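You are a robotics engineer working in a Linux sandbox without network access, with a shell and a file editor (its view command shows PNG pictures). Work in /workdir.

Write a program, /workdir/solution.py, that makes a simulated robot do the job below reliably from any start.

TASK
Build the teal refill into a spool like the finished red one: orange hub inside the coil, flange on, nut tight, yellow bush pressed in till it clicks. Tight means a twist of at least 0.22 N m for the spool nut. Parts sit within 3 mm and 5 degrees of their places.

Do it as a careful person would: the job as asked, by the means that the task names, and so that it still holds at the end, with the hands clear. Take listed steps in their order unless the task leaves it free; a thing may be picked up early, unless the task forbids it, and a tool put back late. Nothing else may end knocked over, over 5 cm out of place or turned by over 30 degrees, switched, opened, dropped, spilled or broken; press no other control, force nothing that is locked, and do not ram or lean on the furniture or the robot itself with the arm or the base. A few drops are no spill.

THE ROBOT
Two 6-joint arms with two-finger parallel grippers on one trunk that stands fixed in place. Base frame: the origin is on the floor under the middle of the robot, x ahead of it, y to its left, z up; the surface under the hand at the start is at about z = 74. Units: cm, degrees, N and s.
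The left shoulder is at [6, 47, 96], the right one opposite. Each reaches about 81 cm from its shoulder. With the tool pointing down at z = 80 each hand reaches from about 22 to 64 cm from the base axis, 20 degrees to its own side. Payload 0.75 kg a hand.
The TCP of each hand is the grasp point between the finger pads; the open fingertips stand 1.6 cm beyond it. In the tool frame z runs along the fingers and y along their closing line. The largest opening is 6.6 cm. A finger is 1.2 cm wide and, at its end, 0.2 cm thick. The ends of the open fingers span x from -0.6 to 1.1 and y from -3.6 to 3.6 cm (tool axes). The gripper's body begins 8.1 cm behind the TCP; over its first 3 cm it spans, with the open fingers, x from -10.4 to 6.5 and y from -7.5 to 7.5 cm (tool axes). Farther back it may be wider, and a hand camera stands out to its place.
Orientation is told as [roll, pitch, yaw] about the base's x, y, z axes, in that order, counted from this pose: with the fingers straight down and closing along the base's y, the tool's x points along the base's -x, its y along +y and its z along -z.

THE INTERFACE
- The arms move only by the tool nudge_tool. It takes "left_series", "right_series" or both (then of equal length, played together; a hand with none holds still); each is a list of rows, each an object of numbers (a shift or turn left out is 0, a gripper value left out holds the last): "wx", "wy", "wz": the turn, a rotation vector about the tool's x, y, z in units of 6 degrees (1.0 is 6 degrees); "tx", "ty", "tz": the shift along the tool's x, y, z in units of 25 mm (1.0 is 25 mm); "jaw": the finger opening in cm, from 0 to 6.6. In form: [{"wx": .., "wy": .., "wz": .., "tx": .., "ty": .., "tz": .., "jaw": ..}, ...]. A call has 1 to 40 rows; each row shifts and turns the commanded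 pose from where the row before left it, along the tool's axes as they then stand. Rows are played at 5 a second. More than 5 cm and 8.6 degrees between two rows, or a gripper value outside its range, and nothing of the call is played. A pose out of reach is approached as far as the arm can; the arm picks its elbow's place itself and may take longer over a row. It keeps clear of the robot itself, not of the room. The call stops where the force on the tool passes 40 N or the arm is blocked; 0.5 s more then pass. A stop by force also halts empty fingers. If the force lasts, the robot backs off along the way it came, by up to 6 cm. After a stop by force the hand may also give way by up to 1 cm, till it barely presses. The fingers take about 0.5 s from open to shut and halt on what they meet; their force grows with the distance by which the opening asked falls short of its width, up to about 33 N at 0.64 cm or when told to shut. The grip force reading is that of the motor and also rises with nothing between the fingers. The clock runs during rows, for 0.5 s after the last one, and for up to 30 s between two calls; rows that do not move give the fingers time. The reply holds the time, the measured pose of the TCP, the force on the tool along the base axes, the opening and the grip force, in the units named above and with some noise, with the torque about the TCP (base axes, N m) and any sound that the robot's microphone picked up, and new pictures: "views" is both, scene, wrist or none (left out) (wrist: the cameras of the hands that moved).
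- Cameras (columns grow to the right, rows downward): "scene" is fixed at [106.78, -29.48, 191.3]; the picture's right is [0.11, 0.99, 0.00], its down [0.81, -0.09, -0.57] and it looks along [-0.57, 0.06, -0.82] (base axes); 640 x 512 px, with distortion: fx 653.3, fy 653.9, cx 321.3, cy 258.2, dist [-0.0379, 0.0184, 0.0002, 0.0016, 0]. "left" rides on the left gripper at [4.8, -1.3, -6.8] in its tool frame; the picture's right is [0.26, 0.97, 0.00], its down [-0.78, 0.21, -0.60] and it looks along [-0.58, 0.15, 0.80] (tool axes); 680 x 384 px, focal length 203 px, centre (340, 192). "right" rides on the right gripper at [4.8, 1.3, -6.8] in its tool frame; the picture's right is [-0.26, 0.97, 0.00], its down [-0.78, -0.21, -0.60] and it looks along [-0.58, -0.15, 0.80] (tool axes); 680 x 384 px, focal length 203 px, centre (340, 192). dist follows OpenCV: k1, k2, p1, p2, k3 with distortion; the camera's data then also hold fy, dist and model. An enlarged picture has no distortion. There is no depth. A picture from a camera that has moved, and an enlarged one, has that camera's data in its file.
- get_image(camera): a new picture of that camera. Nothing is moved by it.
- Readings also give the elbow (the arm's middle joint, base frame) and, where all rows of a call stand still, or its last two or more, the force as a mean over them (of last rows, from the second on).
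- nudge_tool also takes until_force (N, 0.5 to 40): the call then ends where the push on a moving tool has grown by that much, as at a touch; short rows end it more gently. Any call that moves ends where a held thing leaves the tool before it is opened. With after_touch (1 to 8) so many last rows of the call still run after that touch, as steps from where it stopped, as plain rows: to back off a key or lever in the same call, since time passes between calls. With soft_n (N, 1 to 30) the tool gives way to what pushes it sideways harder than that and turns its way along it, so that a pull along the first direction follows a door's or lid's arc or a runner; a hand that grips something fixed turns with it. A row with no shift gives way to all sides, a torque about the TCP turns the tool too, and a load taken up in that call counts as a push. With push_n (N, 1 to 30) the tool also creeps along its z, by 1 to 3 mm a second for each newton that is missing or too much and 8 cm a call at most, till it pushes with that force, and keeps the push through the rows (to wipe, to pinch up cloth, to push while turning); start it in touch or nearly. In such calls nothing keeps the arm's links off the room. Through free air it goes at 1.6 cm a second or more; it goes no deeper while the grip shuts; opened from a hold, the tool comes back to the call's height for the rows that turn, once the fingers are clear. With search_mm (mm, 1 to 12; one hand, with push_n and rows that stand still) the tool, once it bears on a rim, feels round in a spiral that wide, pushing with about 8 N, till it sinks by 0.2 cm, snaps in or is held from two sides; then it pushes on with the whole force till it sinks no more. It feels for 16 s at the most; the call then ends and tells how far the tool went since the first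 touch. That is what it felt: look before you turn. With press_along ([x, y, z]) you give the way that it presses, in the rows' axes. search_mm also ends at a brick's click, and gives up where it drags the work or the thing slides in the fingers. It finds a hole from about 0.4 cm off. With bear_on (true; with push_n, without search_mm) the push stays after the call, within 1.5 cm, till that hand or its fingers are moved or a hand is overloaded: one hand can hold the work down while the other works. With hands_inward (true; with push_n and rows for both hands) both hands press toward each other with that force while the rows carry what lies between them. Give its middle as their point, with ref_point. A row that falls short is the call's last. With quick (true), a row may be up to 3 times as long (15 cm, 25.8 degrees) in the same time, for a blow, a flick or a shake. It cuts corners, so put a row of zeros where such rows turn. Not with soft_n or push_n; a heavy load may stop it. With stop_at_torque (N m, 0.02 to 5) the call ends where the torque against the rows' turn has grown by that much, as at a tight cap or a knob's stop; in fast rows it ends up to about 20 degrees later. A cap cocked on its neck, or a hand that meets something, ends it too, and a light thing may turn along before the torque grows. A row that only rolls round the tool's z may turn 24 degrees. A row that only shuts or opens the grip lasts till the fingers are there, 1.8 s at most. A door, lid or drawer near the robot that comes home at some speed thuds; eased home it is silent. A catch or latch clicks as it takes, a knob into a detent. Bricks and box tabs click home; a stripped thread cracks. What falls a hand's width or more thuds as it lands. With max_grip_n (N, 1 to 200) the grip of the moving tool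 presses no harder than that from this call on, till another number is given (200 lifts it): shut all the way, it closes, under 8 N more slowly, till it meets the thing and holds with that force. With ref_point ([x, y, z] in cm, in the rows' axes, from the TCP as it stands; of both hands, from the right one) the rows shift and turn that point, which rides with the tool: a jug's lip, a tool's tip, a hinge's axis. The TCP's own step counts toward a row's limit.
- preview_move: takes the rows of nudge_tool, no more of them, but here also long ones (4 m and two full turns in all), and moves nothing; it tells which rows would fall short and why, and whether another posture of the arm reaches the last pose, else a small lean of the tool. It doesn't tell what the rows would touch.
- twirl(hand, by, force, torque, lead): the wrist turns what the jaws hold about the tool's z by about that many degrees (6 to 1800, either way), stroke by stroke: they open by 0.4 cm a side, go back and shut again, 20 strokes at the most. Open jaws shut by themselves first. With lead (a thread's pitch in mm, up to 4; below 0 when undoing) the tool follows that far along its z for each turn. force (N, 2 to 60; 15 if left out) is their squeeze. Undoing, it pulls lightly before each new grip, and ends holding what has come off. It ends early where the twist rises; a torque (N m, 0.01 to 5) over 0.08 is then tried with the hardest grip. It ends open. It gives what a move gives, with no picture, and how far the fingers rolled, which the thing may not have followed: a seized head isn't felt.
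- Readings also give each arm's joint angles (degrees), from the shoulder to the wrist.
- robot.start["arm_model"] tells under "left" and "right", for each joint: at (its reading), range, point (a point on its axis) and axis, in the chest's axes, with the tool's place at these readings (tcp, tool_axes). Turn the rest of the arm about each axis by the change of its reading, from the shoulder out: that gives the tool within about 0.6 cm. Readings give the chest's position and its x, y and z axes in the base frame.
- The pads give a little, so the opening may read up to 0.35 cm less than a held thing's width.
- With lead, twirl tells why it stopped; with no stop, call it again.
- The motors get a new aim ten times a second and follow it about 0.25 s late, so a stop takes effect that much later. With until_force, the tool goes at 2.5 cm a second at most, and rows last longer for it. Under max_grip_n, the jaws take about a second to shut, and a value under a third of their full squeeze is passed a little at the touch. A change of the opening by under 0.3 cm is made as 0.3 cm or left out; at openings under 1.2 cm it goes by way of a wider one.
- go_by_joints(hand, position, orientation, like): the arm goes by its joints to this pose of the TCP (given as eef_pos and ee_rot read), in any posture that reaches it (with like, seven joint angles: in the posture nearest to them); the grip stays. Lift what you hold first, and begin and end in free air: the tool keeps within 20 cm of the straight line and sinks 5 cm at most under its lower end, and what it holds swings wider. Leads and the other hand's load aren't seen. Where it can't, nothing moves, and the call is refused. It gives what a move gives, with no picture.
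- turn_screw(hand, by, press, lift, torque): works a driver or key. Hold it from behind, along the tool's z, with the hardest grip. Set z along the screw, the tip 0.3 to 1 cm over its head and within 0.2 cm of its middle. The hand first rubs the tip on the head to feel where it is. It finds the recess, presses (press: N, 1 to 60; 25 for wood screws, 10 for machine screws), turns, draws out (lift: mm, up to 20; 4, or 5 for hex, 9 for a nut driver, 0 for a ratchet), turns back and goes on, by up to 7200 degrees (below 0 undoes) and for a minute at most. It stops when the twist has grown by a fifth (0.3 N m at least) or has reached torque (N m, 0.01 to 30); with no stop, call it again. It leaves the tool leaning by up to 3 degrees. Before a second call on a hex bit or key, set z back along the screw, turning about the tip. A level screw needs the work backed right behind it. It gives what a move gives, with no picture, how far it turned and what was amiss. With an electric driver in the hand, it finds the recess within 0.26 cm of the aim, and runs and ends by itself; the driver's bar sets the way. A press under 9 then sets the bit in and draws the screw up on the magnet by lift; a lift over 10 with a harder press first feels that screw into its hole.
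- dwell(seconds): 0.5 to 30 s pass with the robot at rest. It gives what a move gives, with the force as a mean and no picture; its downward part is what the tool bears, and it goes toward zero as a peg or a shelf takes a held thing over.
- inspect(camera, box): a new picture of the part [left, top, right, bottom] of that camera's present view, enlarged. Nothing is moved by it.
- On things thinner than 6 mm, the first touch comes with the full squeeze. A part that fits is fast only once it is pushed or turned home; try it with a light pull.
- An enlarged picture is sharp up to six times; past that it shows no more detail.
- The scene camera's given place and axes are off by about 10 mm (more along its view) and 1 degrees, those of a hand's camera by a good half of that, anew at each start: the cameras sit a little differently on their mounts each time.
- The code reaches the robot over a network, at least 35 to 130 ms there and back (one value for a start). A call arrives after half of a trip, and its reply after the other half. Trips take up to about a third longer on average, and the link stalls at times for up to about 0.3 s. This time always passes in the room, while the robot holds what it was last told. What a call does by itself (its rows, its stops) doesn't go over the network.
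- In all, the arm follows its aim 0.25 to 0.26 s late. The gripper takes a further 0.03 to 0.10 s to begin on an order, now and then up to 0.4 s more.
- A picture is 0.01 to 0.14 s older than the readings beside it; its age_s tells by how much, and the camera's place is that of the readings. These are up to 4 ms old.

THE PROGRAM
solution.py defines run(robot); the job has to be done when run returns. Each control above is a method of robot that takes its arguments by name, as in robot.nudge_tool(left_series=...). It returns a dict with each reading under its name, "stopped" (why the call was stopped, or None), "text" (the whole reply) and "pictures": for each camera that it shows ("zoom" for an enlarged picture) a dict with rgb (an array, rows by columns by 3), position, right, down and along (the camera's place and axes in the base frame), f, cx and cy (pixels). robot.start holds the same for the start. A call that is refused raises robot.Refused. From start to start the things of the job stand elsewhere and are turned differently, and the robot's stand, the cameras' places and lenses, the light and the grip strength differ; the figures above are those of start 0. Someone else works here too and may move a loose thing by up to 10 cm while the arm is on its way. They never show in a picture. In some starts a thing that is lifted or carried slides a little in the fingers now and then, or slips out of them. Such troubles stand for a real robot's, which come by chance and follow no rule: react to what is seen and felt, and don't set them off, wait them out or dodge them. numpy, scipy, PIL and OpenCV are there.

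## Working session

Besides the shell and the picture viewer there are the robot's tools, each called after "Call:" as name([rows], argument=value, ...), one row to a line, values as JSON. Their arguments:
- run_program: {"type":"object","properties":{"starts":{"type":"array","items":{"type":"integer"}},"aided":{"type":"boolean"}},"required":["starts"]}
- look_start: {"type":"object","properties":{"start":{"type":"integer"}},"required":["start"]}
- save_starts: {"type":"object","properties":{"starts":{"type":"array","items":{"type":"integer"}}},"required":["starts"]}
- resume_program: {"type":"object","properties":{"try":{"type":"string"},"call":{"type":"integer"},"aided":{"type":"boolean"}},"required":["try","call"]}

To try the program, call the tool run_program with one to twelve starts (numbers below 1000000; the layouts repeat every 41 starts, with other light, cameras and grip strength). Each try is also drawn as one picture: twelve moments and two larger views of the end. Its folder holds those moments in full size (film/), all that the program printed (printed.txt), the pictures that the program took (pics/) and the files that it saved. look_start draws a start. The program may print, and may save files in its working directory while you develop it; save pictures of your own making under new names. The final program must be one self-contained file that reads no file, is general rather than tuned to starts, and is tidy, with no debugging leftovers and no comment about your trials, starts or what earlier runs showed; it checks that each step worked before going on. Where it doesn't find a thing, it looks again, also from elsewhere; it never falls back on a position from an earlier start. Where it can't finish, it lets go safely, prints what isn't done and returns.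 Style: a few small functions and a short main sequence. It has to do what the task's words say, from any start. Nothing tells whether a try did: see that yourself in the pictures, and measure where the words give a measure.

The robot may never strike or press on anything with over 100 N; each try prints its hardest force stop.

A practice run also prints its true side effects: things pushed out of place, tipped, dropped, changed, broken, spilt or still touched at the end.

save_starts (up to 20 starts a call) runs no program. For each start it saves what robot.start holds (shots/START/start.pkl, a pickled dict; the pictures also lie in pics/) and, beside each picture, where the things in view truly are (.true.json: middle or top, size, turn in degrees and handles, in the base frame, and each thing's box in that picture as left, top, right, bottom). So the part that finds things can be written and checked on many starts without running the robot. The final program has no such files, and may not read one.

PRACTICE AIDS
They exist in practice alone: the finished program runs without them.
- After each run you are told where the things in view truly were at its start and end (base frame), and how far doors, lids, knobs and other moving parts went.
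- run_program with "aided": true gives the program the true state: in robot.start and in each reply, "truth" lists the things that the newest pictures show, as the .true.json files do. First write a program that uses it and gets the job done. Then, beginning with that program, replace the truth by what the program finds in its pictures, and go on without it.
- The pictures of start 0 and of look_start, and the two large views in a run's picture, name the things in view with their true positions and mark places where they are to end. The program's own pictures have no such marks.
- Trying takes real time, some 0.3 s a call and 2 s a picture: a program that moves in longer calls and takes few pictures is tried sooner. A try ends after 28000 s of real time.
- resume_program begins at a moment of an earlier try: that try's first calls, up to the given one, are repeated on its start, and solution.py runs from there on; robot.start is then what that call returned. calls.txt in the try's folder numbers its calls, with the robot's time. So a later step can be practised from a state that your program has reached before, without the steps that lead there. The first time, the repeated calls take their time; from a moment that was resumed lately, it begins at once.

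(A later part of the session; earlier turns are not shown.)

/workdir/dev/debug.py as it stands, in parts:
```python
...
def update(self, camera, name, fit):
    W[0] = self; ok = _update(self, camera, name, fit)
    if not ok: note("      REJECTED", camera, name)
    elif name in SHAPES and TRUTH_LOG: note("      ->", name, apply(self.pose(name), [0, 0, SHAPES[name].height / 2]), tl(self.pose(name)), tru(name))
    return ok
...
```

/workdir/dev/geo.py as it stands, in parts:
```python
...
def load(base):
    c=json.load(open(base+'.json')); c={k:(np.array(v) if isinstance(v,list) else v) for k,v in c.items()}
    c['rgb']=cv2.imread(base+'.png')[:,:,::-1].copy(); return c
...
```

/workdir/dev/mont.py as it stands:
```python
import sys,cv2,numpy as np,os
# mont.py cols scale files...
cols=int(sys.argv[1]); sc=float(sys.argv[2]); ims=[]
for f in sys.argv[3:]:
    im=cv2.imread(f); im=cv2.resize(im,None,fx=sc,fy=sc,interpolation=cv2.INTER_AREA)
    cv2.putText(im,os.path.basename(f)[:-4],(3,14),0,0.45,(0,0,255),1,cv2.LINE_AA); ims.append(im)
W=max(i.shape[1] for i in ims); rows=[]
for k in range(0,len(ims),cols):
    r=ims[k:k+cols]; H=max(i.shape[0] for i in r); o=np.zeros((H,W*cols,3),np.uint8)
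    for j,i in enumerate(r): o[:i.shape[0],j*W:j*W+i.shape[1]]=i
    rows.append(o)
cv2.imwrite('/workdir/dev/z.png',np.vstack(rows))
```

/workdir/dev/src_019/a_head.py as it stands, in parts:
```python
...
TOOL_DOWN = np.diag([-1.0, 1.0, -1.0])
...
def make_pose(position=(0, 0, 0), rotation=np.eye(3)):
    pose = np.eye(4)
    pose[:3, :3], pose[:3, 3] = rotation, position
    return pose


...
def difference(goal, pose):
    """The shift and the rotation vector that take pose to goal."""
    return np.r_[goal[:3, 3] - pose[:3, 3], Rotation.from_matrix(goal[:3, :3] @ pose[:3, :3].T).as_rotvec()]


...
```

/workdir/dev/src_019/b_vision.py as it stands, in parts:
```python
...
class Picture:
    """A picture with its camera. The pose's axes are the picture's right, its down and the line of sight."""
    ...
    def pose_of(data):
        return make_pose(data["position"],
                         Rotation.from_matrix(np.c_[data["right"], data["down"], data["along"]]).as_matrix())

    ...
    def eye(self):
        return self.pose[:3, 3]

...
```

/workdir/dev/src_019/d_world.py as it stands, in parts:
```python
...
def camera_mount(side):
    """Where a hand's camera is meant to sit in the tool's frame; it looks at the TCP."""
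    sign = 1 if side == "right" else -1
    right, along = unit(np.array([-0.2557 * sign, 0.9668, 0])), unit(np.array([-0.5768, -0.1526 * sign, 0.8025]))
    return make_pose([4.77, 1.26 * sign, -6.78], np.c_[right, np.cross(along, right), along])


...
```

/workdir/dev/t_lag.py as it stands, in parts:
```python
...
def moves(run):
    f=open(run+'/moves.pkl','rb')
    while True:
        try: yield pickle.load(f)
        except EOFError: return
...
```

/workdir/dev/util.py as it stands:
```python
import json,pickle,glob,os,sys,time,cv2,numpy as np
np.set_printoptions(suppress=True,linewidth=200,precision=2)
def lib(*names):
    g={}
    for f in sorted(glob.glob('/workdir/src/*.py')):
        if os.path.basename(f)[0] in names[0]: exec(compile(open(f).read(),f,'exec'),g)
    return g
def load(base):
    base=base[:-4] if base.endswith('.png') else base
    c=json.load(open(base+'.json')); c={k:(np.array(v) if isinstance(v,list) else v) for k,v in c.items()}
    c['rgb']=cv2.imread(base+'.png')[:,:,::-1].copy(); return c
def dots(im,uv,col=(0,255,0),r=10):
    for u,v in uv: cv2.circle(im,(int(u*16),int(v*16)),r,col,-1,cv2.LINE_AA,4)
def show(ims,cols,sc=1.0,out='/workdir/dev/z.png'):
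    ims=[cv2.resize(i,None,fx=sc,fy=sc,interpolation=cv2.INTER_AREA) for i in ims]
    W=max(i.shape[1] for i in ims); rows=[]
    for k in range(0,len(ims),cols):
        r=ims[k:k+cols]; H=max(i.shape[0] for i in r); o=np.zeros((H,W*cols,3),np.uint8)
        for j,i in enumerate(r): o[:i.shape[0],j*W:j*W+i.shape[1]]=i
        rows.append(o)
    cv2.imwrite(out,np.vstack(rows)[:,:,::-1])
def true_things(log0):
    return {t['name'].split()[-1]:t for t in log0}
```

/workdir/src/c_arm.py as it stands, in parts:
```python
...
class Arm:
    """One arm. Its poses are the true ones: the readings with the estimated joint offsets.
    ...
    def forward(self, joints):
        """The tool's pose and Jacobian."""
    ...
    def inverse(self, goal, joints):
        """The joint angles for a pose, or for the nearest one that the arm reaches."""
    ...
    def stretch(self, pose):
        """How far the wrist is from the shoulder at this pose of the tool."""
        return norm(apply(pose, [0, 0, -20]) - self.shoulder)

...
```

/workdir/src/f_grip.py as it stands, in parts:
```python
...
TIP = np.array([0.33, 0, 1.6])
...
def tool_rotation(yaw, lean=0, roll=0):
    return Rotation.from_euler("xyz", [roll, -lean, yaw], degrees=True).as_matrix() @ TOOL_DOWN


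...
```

```bash
cd /workdir && ls runs/022_start15/pics | sed -n '7,12p'; cat > dev/t_mount2.py <<'EOF'
import sys; sys.path.insert(0,'/workdir/dev')
from t_lag import *
globals().update(lib('abcd'))
run=sys.argv[1]; M={n:(sd,o) for n,fn,sd,k,o in moves(run)}
for f in sorted(glob.glob(run+'/pics/*.json')):
    n=int(os.path.basename(f).split('_')[0]); c=json.load(open(f))
    if n-1 not in M or 'position' not in c: continue
    side,o=M[n-1]
    if side!=sys.argv[2] or norm(np.array(c['position'])-o[side+'_eef_pos'])>12: continue
    R=Rotation.from_euler("xyz", o[side + "_ee_rot"], degrees=True).as_matrix() @ TOOL_DOWN
    T=make_pose(o[side+'_eef_pos'],R); P=Picture.pose_of(c)@inv(camera_mount(side))
    d=difference(inv(T)@P,np.eye(4)); print(n,o[side+'_eef_pos'],o[side+'_ee_rot'],'tool',d[:3].round(2),np.degrees(d[3:]))
EOF
python3 dev/t_mount2.py runs/022_start15 left | head -24; python3 dev/t_mount2.py runs/022_start15 right | head -8
```

```text
003_zoom.json
003_zoom.png
007_zoom.json
007_zoom.png
008_scene.json
008_scene.png
3 [28.83, 39.76, 96.99] [-0.8, -0.6, -16.9] tool [0.09 0.01 0.19] [-0.05 -0.01  0.09]
26 [51.91, -15.07, 81.17] [6.4, -0.5, 25.2] tool [0.36 0.08 1.04] [0.59 0.99 1.62]
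30 [51.89, -15.17, 78.1] [5.7, -0.4, 25.1] tool [-0.25  0.04 -0.61] [-0.41 -0.6   0.16]
46 [56.75, -36.0, 79.74] [5.5, -0.6, 2.3] tool [-0.2  -0.12 -0.92] [ 0.03 -0.46 -0.39]
47 [56.81, -36.08, 79.74] [5.2, -0.7, 2.6] tool [-0.14 -0.04 -0.9 ] [-0.27 -0.38 -0.08]
116 [38.54, -1.53, 82.34] [0.5, -1.1, 55.4] tool [0.68 0.15 1.56] [30.98 -8.08 75.95]
157 [56.87, -31.43, 86.66] [0.0, -1.2, 18.5] tool [ 0.11  0.06 -0.61] [-0.21  0.84  1.46]
238 [38.94, -1.45, 87.57] [-1.0, -0.7, 59.0] tool [-12.42  -5.59   7.79] [10.63 -5.99 43.09]
291 [57.09, -31.48, 82.58] [-0.7, 0.6, 157.4] tool [ 0.41 -0.27 -3.28] [  1.33  -2.24 136.37]
```

```bash
cd /workdir
cat > dev/t_lim.py <<'EOF'
import sys; sys.path.insert(0,'/workdir/dev')
from t_lag import *
globals().update(lib('abcdef'))
r=R(); r.start=pickle.load(open('shots/0/start.pkl','rb')); a=Arm(r,'right'); print(np.degrees(a.limits).T)
for Rr in (38,41,44,48):
  for lean in(-37,0,53):
    for z in (75,85):
        rot=tool_rotation(10,lean); tip=np.r_[a.shoulder[:2]+Rr*np.array([np.cos(.1745),np.sin(.1745)]),z]
        P=make_pose(tip-rot@TIP,rot); q=a.inverse(P,a.joints); print(Rr,lean,z,np.degrees(q).round(0),'miss %.2f stretch %.1f'%(norm(difference(P,a.forward(q)[0])),a.stretch(P)),end=' | ')
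    print()
EOF
python3 dev/t_lim.py; grep -E "fit[0-9]+ (scene|wrist) bush" runs/021_start0/log.txt | tail -60 | sort -t h -k3 -r | head -5 | cut -c1-100; ls runs/021_start0/pics | tail -12 | tr '\n' ' '
```

```text
[[-175. -104.    2. -175. -105. -175.]
 [ 175.   70.  178.  175.  126.  175.]]
38 -37 75 [10. 52. 75. -0. 90. -0.] miss 0.00 stretch 51.4 | 38 -37 85 [ 10.  41.  74.  -0. 102.  -0.] miss 0.00 stretch 51.6 | 
38 0 75 [ 10.  28. 113.   0.  39.  -0.] miss 0.00 stretch 38.3 | 38 0 85 [ 10.  15. 109.   0.  56.  -0.] miss 0.00 stretch 39.8 | 
38 53 75 [ 10.  32. 148.  -0. -53.  -0.] miss 0.00 stretch 22.3 | 38 53 85 [ 10.   5. 150.  -0. -28.  -0.] miss 0.00 stretch 21.1 | 
41 -37 75 [10. 57. 63. -0. 96. -0.] miss 0.00 stretch 54.4 | 41 -37 85 [ 10.  47.  63.  -0. 107.  -0.] miss 0.00 stretch 54.6 | 
41 0 75 [ 10.  32. 105.   0.  43.  -0.] miss 0.00 stretch 41.3 | 41 0 85 [ 10.  20. 102.   0.  59.  -0.] miss 0.00 stretch 42.7 | 
41 53 75 [ 10.  32. 142.  -0. -48.  -0.] miss 0.00 stretch 25.2 | 41 53 85 [ 10.   8. 144.  -0. -25.  -0.] miss 0.00 stretch 24.1 | 
44 -37 75 [ 10.  64.  49.  -0. 104.  -0.] miss 0.00 stretch 57.4 | 44 -37 85 [ 10.  55.  48.  -0. 115.  -0.] miss 0.00 stretch 57.6 | 
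44 0 75 [10. 36. 97.  0. 47. -0.] miss 0.00 stretch 44.3 | 44 0 85 [10. 25. 94.  0. 62. -0.] miss 0.00 stretch 45.6 | 
44 53 75 [ 10.  33. 136.  -0. -42.  -0.] miss 0.00 stretch 28.0 | 44 53 85 [ 10.  12. 138.  -0. -23.  -0.] miss 0.00 stretch 27.0 | 
48 -37 75 [ 10.  70.   2.  -0. 126.  -0.] miss 15.23 stretch 61.4 | 48 -37 85 [ 10.  70.   2.  -0. 126.  -0.] miss 5.91 stretch 61.6 | 
48 0 75 [10. 41. 85.  0. 53. -0.] miss 0.00 stretch 48.3 | 48 0 85 [10. 32. 82.  0. 67. -0.] miss 0.00 stretch 49.5 | 
48 53 75 [ 10.  36. 128.  -0. -36.  -0.] miss 0.00 stretch 31.9 | 48 53 85 [ 10.  16. 130.  -0. -19.  -0.] miss 0.00 stretch 31.0 | 
[386]    fit166 wrist bush sh0.47 n20 b0.00 reach1.8 d[ 2.12  2.67 -2.39] tilt[ 0.27 -1.08]
[357]    fit149 wrist bush sh0.41 n7 b0.00 reach1.8 d[ 0.43 -2.75  1.5 ] tilt[-0.26 -0.18]
[362]    fit150 scene bush sh0.39 n43 b0.31 reach1.8 d[-1.53 -0.05 -2.81] tilt[-0.49 -0.16]
[330]    fit130 scene bush sh0.37 n40 b0.42 reach1.8 d[-0.57 -0.16 -1.06] tilt[-0.01 -0.47]
[348]    fit143 wrist bush sh0.36 n37 b0.53 reach1.8 d[-1.84 -1.94  0.71] tilt[2.28 0.44]
423_left.json 423_left.png 424_zoom.json 424_zoom.png 425_zoom.json 425_zoom.png 426_zoom.json 426_zoom.png 427_zoom.json 427_zoom.png 428_zoom.json 428_zoom.png 
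```

```bash
cd /workdir && grep -E "^\[(29[6-9]|3[0-2][0-9])\].*fit" runs/021_start0/log.txt | cut -c1-60 | tr '\n' ';'; python3 dev/mont.py 3 0.6 runs/021_start0/fit110.jpg runs/021_start0/fit111.jpg runs/021_start0/fit115.jpg runs/021_start0/fit120.jpg runs/021_start0/fit121.jpg runs/021_start0/fit143.jpg
```

```text
[298]    fit110 scene bush sh0.35 n39 b0.42 reach1.8 d[-3.08;[299]    fit111 scene bush sh0.00 n0 b0.00 reach1.8 d[0. 0. ;[300]    fit112 scene bush sh0.30 n34 b0.38 reach1.8 d[-0.99;[301]    fit113 scene bush sh0.23 n34 b0.36 reach1.8 d[-2.23;[302]    fit114 scene bush sh0.00 n0 b0.00 reach1.8 d[0. 0. ;[305]    fit115 wrist bush sh0.20 n29 b0.09 reach1.8 d[ 0.35;[306]    fit116 wrist bush sh0.00 n0 b0.00 reach1.8 d[0. 0. ;[307]    fit117 wrist bush sh0.21 n30 b0.11 reach1.8 d[ 1.54;[308]    fit118 wrist bush sh0.00 n0 b0.00 reach1.8 d[0. 0. ;[309]    fit119 wrist bush sh0.08 n11 b0.16 reach1.8 d[-0.24;[313]    fit120 wrist bush sh0.33 n48 b0.40 reach1.8 d[ 1.48;[314]    fit121 wrist bush sh0.00 n0 b0.00 reach1.8 d[0. 0. ;[315]    fit122 wrist bush sh0.23 n31 b0.20 reach1.8 d[ 0.06;[316]    fit123 wrist bush sh0.27 n39 b0.29 reach1.8 d[-2.65;[317]    fit124 wrist bush sh0.21 n30 b0.24 reach1.8 d[-0.88;[321]    fit125 wrist bush sh0.35 n52 b0.36 reach1.8 d[ 1.86;[322]    fit126 wrist bush sh0.18 n19 b0.38 reach1.8 d[ 0.78;[323]    fit127 wrist bush sh0.07 n6 b0.00 reach1.8 d[ 0.36 ;[324]    fit128 wrist bush sh0.11 n15 b0.13 reach1.8 d[-0.98;[325]    fit129 wrist bush sh0.08 n9 b0.13 reach1.8 d[-0.1  ;
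```

View /workdir/dev/z.png

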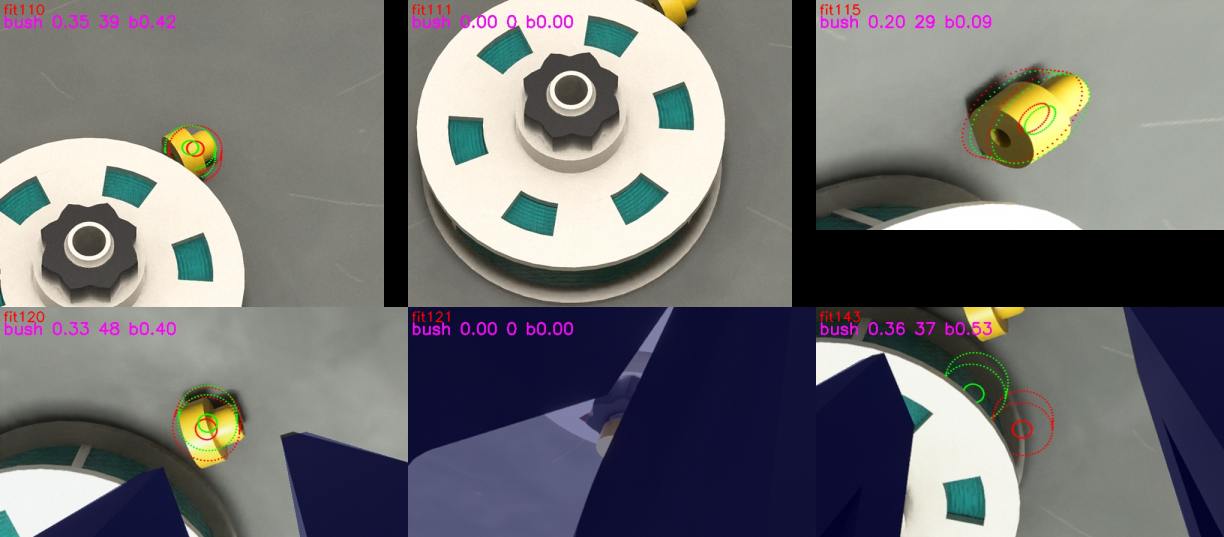

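```bash
cd /workdir; wc -l src/*.py dev/debug.py; cat src/a_head.py src/b_vision.py
```

```text
   62 src/a_head.py
  254 src/b_vision.py
  152 src/c_arm.py
  199 src/d_world.py
   69 src/e_survey.py
  189 src/f_grip.py
  288 src/g_job.py
   89 dev/debug.py
 1302 total
"""Builds the teal refill into a spool: coil, hub, flange, nut and bush go onto the spool half in that order.

Lengths are in cm. A pose is a 4 x 4 matrix; a part's frame has its origin in the middle of its underside.
"""
import itertools
import re

import cv2
import numpy as np
from numpy.linalg import inv, norm
from scipy.spatial.transform import Rotation

UP = np.array([0.0, 0.0, 1.0])
TOOL_DOWN = np.diag([-1.0, 1.0, -1.0])
TABLE_Z = 74.0


class Trouble(Exception):
    """A step that could not be done."""


def require(condition, what):
    if not condition:
        raise Trouble(what)


def make_pose(position=(0, 0, 0), rotation=np.eye(3)):
    pose = np.eye(4)
    pose[:3, :3], pose[:3, 3] = rotation, position
    return pose


def turn(rotvec):
    return Rotation.from_rotvec(rotvec).as_matrix()


def apply(pose, points):
    return np.asarray(points, float) @ pose[:3, :3].T + pose[:3, 3]


def unit(v):
    return v / (norm(v, axis=-1, keepdims=True) + 1e-12)


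def swing(a, b):
    """The smallest rotation vector that takes direction a to direction b."""
    axis = np.cross(unit(a), unit(b))
    return unit(axis) * np.arctan2(norm(axis), unit(a) @ unit(b))


def angle(a, b):
    return np.degrees(norm(swing(a, b)))


def difference(goal, pose):
    """The shift and the rotation vector that take pose to goal."""
    return np.r_[goal[:3, 3] - pose[:3, 3], Rotation.from_matrix(goal[:3, :3] @ pose[:3, :3].T).as_rotvec()]


def raised(pose, height):
    return make_pose(height * UP) @ pose


# ---------------------------------------------------------------- shapes

class Shape:
    """A turned part: the rings (r, z) that show as edges, the mouth of its bore first; the tubes
    (r in, r out, z0, z1) it is made of; its upright walls (r, z0, z1); the levels of its lobed outline;
    and the rims (r, z) that show only against what lies behind them."""

    def __init__(self, rings, tubes, walls=(), lobes=(), rims=()):
        self.rings, self.tubes, self.walls, self.lobes, self.rims = rings, tubes, walls, lobes, rims
        self.radius = NUT_LOBE if lobes else max(r for r, _ in rings)
        self.height = rings[0][1]
        self.spin = 30 if lobes else 1

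    def hides(self, points, eye, slack=0.04):
        """Which points (in the part's frame) the part hides from the eye."""
        hidden, ray = np.zeros(len(points), bool), eye - points
        rise = np.where(np.abs(ray[:, 2]) < 1e-6, 1e-6, ray[:, 2])
        nearest = -(points[:, :2] * ray[:, :2]).sum(1) / ((ray[:, :2] ** 2).sum(1) + 1e-9)
        for inner, outer, low, high in self.tubes:
            ends = np.sort(np.clip((np.array([[low + slack], [high - slack]]) - points[:, 2]) / rise, 0, 1), axis=0)
            at = np.vstack([ends, np.clip(nearest, *ends)])
            radii = norm(points[:, :2] + at[..., None] * ray[:, :2], axis=2)
            hidden |= (ends[1] > ends[0]) & (radii[2] < outer - slack) & (radii[:2].max(0) > inner + slack)
        return hidden

    def outline(self, eye):
        """Points and tangents of the edges that the eye sees, in the part's frame, and which are of the bore."""
        points, tangents = [], []
        for r, z in [*self.rings, *self.rims]:
            a = np.linspace(0, 2 * np.pi, int(40 + 14 * r), endpoint=False)
            if (r, z) in self.rims:
                a = a[eye[0] * np.cos(a) + eye[1] * np.sin(a) < r]
            points.append(np.c_[r * np.cos(a), r * np.sin(a), np.full(len(a), z)])
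            tangents.append(np.c_[-np.sin(a), np.cos(a), 0 * a])
        for r, low, high in self.walls:
            if np.hypot(*eye[:2]) > 1.1 * r:
                for sign in (-1, 1):
                    a = np.arctan2(eye[1], eye[0]) + sign * np.arccos(r / np.hypot(*eye[:2]))
                    z = np.linspace(low, high, int(5 + 3 * (high - low)))[1:-1]
                    points.append(np.c_[np.full((len(z), 2), [r * np.cos(a), r * np.sin(a)]), z])
                    tangents.append(np.tile(UP, (len(z), 1)))
        for z in self.lobes:
            a = np.arange(17) * np.pi / 8
            corners = np.c_[np.cos(a), np.sin(a), 0 * a] * np.resize([NUT_LOBE, NUT_VALLEY], 17)[:, None] + z * UP
            for share in (0.2, 0.35, 0.5, 0.65, 0.8):
                points.append(corners[:-1] + share * np.diff(corners, axis=0))
                tangents.append(unit(np.diff(corners, axis=0)))
        bore = np.arange(sum(map(len, points))) < len(points[0])
        points, tangents = np.vstack(points), np.vstack(tangents)
        seen = ~self.hides(points, eye)
        return points[seen], tangents[seen], bore[seen]


class Fingers:
    """The two fingers at an opening, in the tool's frame."""

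    radius, spin, lobes = 3.5, 1, ()

    def __init__(self, gap):
        self.gap = gap

    def corners(self, sign, length):
        """The finger's corners at its tip and so far behind it: inner near, inner far, outer near, outer far."""
        tip = np.array([[0.82, 0, 1.6], [-0.15, 0, 1.6], [0.82, 0.28, 1.6], [-0.15, 0.28, 1.6]])
        taper = np.array([[0.2, 0.092, -1], [-0.353, 0.092, -1], [0.197, 0.418, -1], [-0.353, 0.418, -1]])
        return (np.vstack([tip, tip + length * taper]) + [0, self.gap / 2, 0]) * [1, sign, 1]

    def outline(self, eye):
        share = np.linspace(0.1, 0.9, 18)[:, None]
        lines = [self.corners(sign, 2.0)[pair] for sign in (-1, 1) for pair in ([0, 1], [1, 5], [2, 6])]
        points = np.vstack([a + share * (b - a) for a, b in lines])
        return points, np.repeat([unit(b - a) for a, b in lines], len(share), axis=0), points[:, 2] > 1.59


NUT_LOBE, NUT_VALLEY = 2.3, 1.96
SHAPES = {
    "half": Shape([(0.735, 7.6), (7, 0.4), (2.65, 0.4)],
                  [(0, 7, 0, 0.4), (0, 2.6, 0.3, 0.85), (0.735, 1.1, 0.7, 7.5)], [(1.1, 1.0, 7.2)]),
    "coil": Shape([(2.7, 3.62), (2.95, 3.62), (2.7, -0.02), (6.19, 0.05)], [(2.7, 6.15, 0, 3.6)], [(6.2, 0, 3.6)], rims=[(6.18, 3.55)]),
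    "hub": Shape([(1.15, 4.6), (2.62, 3), (2.62, 0), (1.7, 3), (1.7, 4.6)],
                 [(1.15, 2.62, 0, 3), (1.15, 1.7, 2.9, 4.6)], [(2.62, 0, 3), (1.7, 3, 4.6)]),
    "flange": Shape([(1.75, 1.73), (7, 0.4), (2.5, 0.4), (2.5, 1.73)], [(1.75, 7, 0, 0.4), (1.75, 2.5, 0.3, 1.73)]),
    "nut": Shape([(1.125, 1.4), (1.125, 0)], [(1.125, 2.1, 0, 1.4)], lobes=(1.4, 0)),
    "bush": Shape([(0.4, 2), (1.25, 2), (1.25, 1)], [(0.4, 1.25, 1, 2), (0, 0.7, 0, 1.1)], [(1.25, 1, 2)]),
}


# ---------------------------------------------------------------- pictures

def without_windings(tone):
    """Paints the coil in one colour, so that its windings are not taken for edges."""
    red, green, blue = cv2.split(cv2.GaussianBlur(tone, (0, 0), 0.7))
    teal = np.clip(((np.minimum(green, blue) - red) / green - 0.06) / 0.09, 0, 1)[..., None]
    return tone + teal * (np.float32([110, 190, 185]) - tone)


class Picture:
    """A picture with its camera. The pose's axes are the picture's right, its down and the line of sight."""

    def __init__(self, data, pose=None):
        self.pose = self.pose_of(data) if pose is None else pose
        self.rgb = np.asarray(data["rgb"])
        self.size = np.array(self.rgb.shape[1::-1])
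        self.f, self.centre = data["f"], np.array([data["cx"], data["cy"]], float) - 0.5
        self.k1, self.k2 = data.get("dist", (0, 0))[:2]
        self.tone = cv2.GaussianBlur(without_windings(16 * np.sqrt(self.rgb.astype(np.float32) + 8)), (0, 0), 0.9)
        self.covered = np.zeros(self.rgb.shape[:2], np.uint8)

    @staticmethod
    def pose_of(data):
        return make_pose(data["position"],
                         Rotation.from_matrix(np.c_[data["right"], data["down"], data["along"]]).as_matrix())

    @property
    def eye(self):
        return self.pose[:3, 3]

    def project(self, points):
        local = (points - self.eye) @ self.pose[:3, :3]
        flat = local[..., :2] / np.maximum(local[..., 2:], 0.05)
        r2 = np.minimum((flat ** 2).sum(-1, keepdims=True), 1)
        return self.centre + self.f * flat * (1 + self.k1 * r2 + self.k2 * r2 ** 2)

    def on_level(self, pixels, z):
        """Where the rays through these pixels meet the level z."""
        flat = (np.asarray(pixels, float) - self.centre) / self.f
        r2 = (flat ** 2).sum(-1, keepdims=True)
        flat = flat / (1 + self.k1 * r2 + self.k2 * r2 ** 2)
        rays = np.concatenate([flat, np.ones_like(r2)], -1) @ self.pose[:3, :3].T
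        return self.eye + rays * (z - self.eye[2]) / np.minimum(rays[..., 2:], -1e-3)

    def shows(self, pixels, margin=3):
        inside = ((pixels > margin) & (pixels < self.size - 1 - margin)).all(-1)
        at = np.clip(pixels, 0, self.size - 1).astype(int)
        return inside & (self.covered[at[..., 1], at[..., 0]] == 0)

    def cover(self, corners):
        """Marks the hull of these points as not to be looked at."""
        hull = cv2.convexHull(np.clip(self.project(corners), -9000, 9000).astype(np.int32))
        cv2.fillConvexPoly(self.covered, hull, 1)

    def edges(self, pixels, normals, width):
        """Offset and strength of the best edge within width pixels along each normal."""
        steps = np.arange(-width - 1, width + 1.01, 0.5)
        across = normals[:, ::-1] * [-1, 1]
        profile = 0
        for side in (-1.5, 0, 1.5):
            at = ((pixels + side * across)[:, None] + steps[:, None] * normals[:, None]).astype(np.float32)
            profile = profile + cv2.remap(self.tone, at[..., 0], at[..., 1], cv2.INTER_LINEAR,
                                          borderMode=cv2.BORDER_REPLICATE) / 3
        slope = norm(profile[:, 2:] - profile[:, :-2], axis=2)
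        before, here, after = slope[:, :-2], slope[:, 1:-1], slope[:, 2:]
        merit = ((here >= before) & (here > after)) * np.sqrt(here) * np.exp(-(steps[2:-2] / width) ** 2)
        pick = np.arange(len(pixels)), merit.argmax(1)
        fine = 0.25 * (before - after)[pick] / np.minimum((before - 2 * here + after)[pick], -1e-6)
        return steps[2:-2][pick[1]] + np.clip(fine, -0.25, 0.25), here[pick] * (merit[pick] > 0)

    def edge_maps(self, shrink):
        """For eight directions, how much each place of the shrunken picture looks like an edge across it."""
        small = cv2.resize(self.tone, None, fx=1 / shrink, fy=1 / shrink, interpolation=cv2.INTER_AREA)
        gx, gy = cv2.Sobel(small, cv2.CV_32F, 1, 0) / 8, cv2.Sobel(small, cv2.CV_32F, 0, 1) / 8
        slopes = [norm(gx * np.cos(a) + gy * np.sin(a), axis=2) for a in np.arange(8) * np.pi / 8]
        maps = []
        for k in range(8):
            clear = np.maximum(slopes[k] - 2 * slopes[(k + 4) % 8], 0).astype(np.float32)
            maps.append(np.pad(cv2.GaussianBlur(clear / (clear + 6), (0, 0), 0.9), 1))
        return np.array(maps)


class Fit:
    """A pose fitted to a picture: the share and number of its edge points that were found, the share of
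    those at the bore, and the pose's covariance."""

    def __init__(self, pose, share=0.0, count=0, bore=0.0, covariance=None):
        self.pose, self.share, self.count, self.bore, self.covariance = pose, share, count, bore, covariance
        self.good = share > 0.42 and count > 35


def visible_outline(picture, shape, pose, blockers):
    """The edge points that the picture shows: in the part's frame, as pixels, their normals, which are the bore's."""
    points, tangents, bore = shape.outline(apply(inv(pose), picture.eye))
    world = apply(pose, points)
    pixels = picture.project(world)
    keep = picture.shows(pixels)
    for other, other_pose in blockers:
        keep &= ~other.hides(apply(inv(other_pose), world), apply(inv(other_pose), picture.eye), -0.03)
    along = unit(picture.project(apply(pose, points + 0.01 * tangents)) - pixels)
    return points[keep], pixels[keep], along[keep, ::-1] * [1, -1], bore[keep]


def refine(picture, shape, pose, sigma, blockers, widths):
    """Fits the shape's edges to the picture's. sigma: how far the pose may be off (cm, degrees of tilt)."""
    expected = pose
    stiffness = 1 / np.r_[[sigma[0]] * 3, np.radians([sigma[1], sigma[1], shape.spin])] ** 2
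    for width in widths:
        points, pixels, normals, bore = visible_outline(picture, shape, pose, blockers)
        if len(points) < 12:
            return Fit(pose)
        offset, strength = picture.edges(pixels, normals, width)
        targets, trust = pixels + offset[:, None] * normals, strength ** 2 / (strength ** 2 + 16)
        for _ in range(4):
            world = apply(pose, points)
            now = picture.project(world)
            miss = ((targets - now) * normals).sum(1)
            slope = np.stack([((picture.project(world + e) - now) * normals).sum(1) for e in 1e-3 * np.eye(3)], 1) * 1e3
            jacobian = np.c_[slope, np.cross(world - pose[:3, 3], slope)]
            weight = trust / (1 + (miss / (0.4 * width)) ** 2) ** 2
            normal = jacobian.T @ (weight[:, None] * jacobian) + np.diag(stiffness)
            step = np.linalg.solve(normal, jacobian.T @ (weight * miss) + stiffness * difference(expected, pose))
            pose = make_pose(pose[:3, 3] + step[:3], turn(step[3:]) @ pose[:3, :3])
    found = (np.abs(miss) < 0.8) & (strength > 2.5)
    return Fit(pose, found.mean(), int(found.sum()), found[bore].sum() / max(bore.sum(), 8), inv(normal))


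def candidates(picture, shape, pose, reach, depth, blockers, count=4):
    """The poses within reach (across the view) and depth (along it) whose edges match the picture best."""
    sight = pose[:3, 3] - picture.eye
    distance = norm(sight)
    zoom = picture.f / max(sight @ picture.pose[:3, 2], 1.0)
    shrink = max(1.0, reach * zoom / 22, min(shape.radius / 45, reach / 4) * zoom)
    maps, step = picture.edge_maps(shrink), 1.4 * shrink / zoom
    grid = np.arange(-np.ceil(reach / step), np.ceil(reach / step) + 1) * step
    first = unit(np.cross(sight, picture.pose[:3, 1]))
    across = (grid[:, None, None] * first + grid[:, None] * np.cross(unit(sight), first)).reshape(-1, 3)
    levels = int(np.ceil(depth * shape.radius / distance / step))
    scored = []
    for spin in np.radians([0, 11.25, 22.5, 33.75] if shape.lobes else [0]):
        spun = pose @ make_pose(rotation=turn(spin * UP))
        points, _, normals, _ = visible_outline(picture, shape, spun, blockers)
        if len(points) < 12:
            continue
        thin = slice(None, None, 1 + len(points) // 160)
        bins = np.round(np.arctan2(normals[thin, 1], normals[thin, 0]) / np.pi * 8).astype(int) % 8
        for farther in np.linspace(-depth, depth, 2 * levels + 1):
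            shifts = across + farther * unit(sight)
            pixels = picture.project(apply(spun, points[thin]) + shifts[:, None])
            at = np.clip((pixels + 0.5) / shrink + 1, 0, np.array(maps.shape[:0:-1]) - 1).astype(int)
            score = maps[bins, at[..., 1], at[..., 0]].mean(1)
            scored += [(score[k], make_pose(shifts[k]) @ spun) for k in np.argsort(-score)[:12]]
    best = []
    for _, candidate in sorted(scored, key=lambda entry: -entry[0]):
        if len(best) < count and all(norm(candidate[:3, 3] - other[:3, 3]) > 2 * step for other in best):
            best.append(candidate)
    return best, shrink


def locate(picture, shape, pose, reach, depth, tilt, blockers=()):
    """Finds the shape near an expected pose."""
    starts, shrink = candidates(picture, shape, pose, reach, depth, blockers)
    widths = [w for w in shrink * np.array([4, 3, 2, 1.2]) if w > 3] + [3, 2, 1.5]
    fits = [refine(picture, shape, start, (max(reach, depth), tilt), blockers, widths) for start in [pose] + starts]
    return max(fits, key=lambda fit: fit.share * fit.count * (1 + fit.bore))
```

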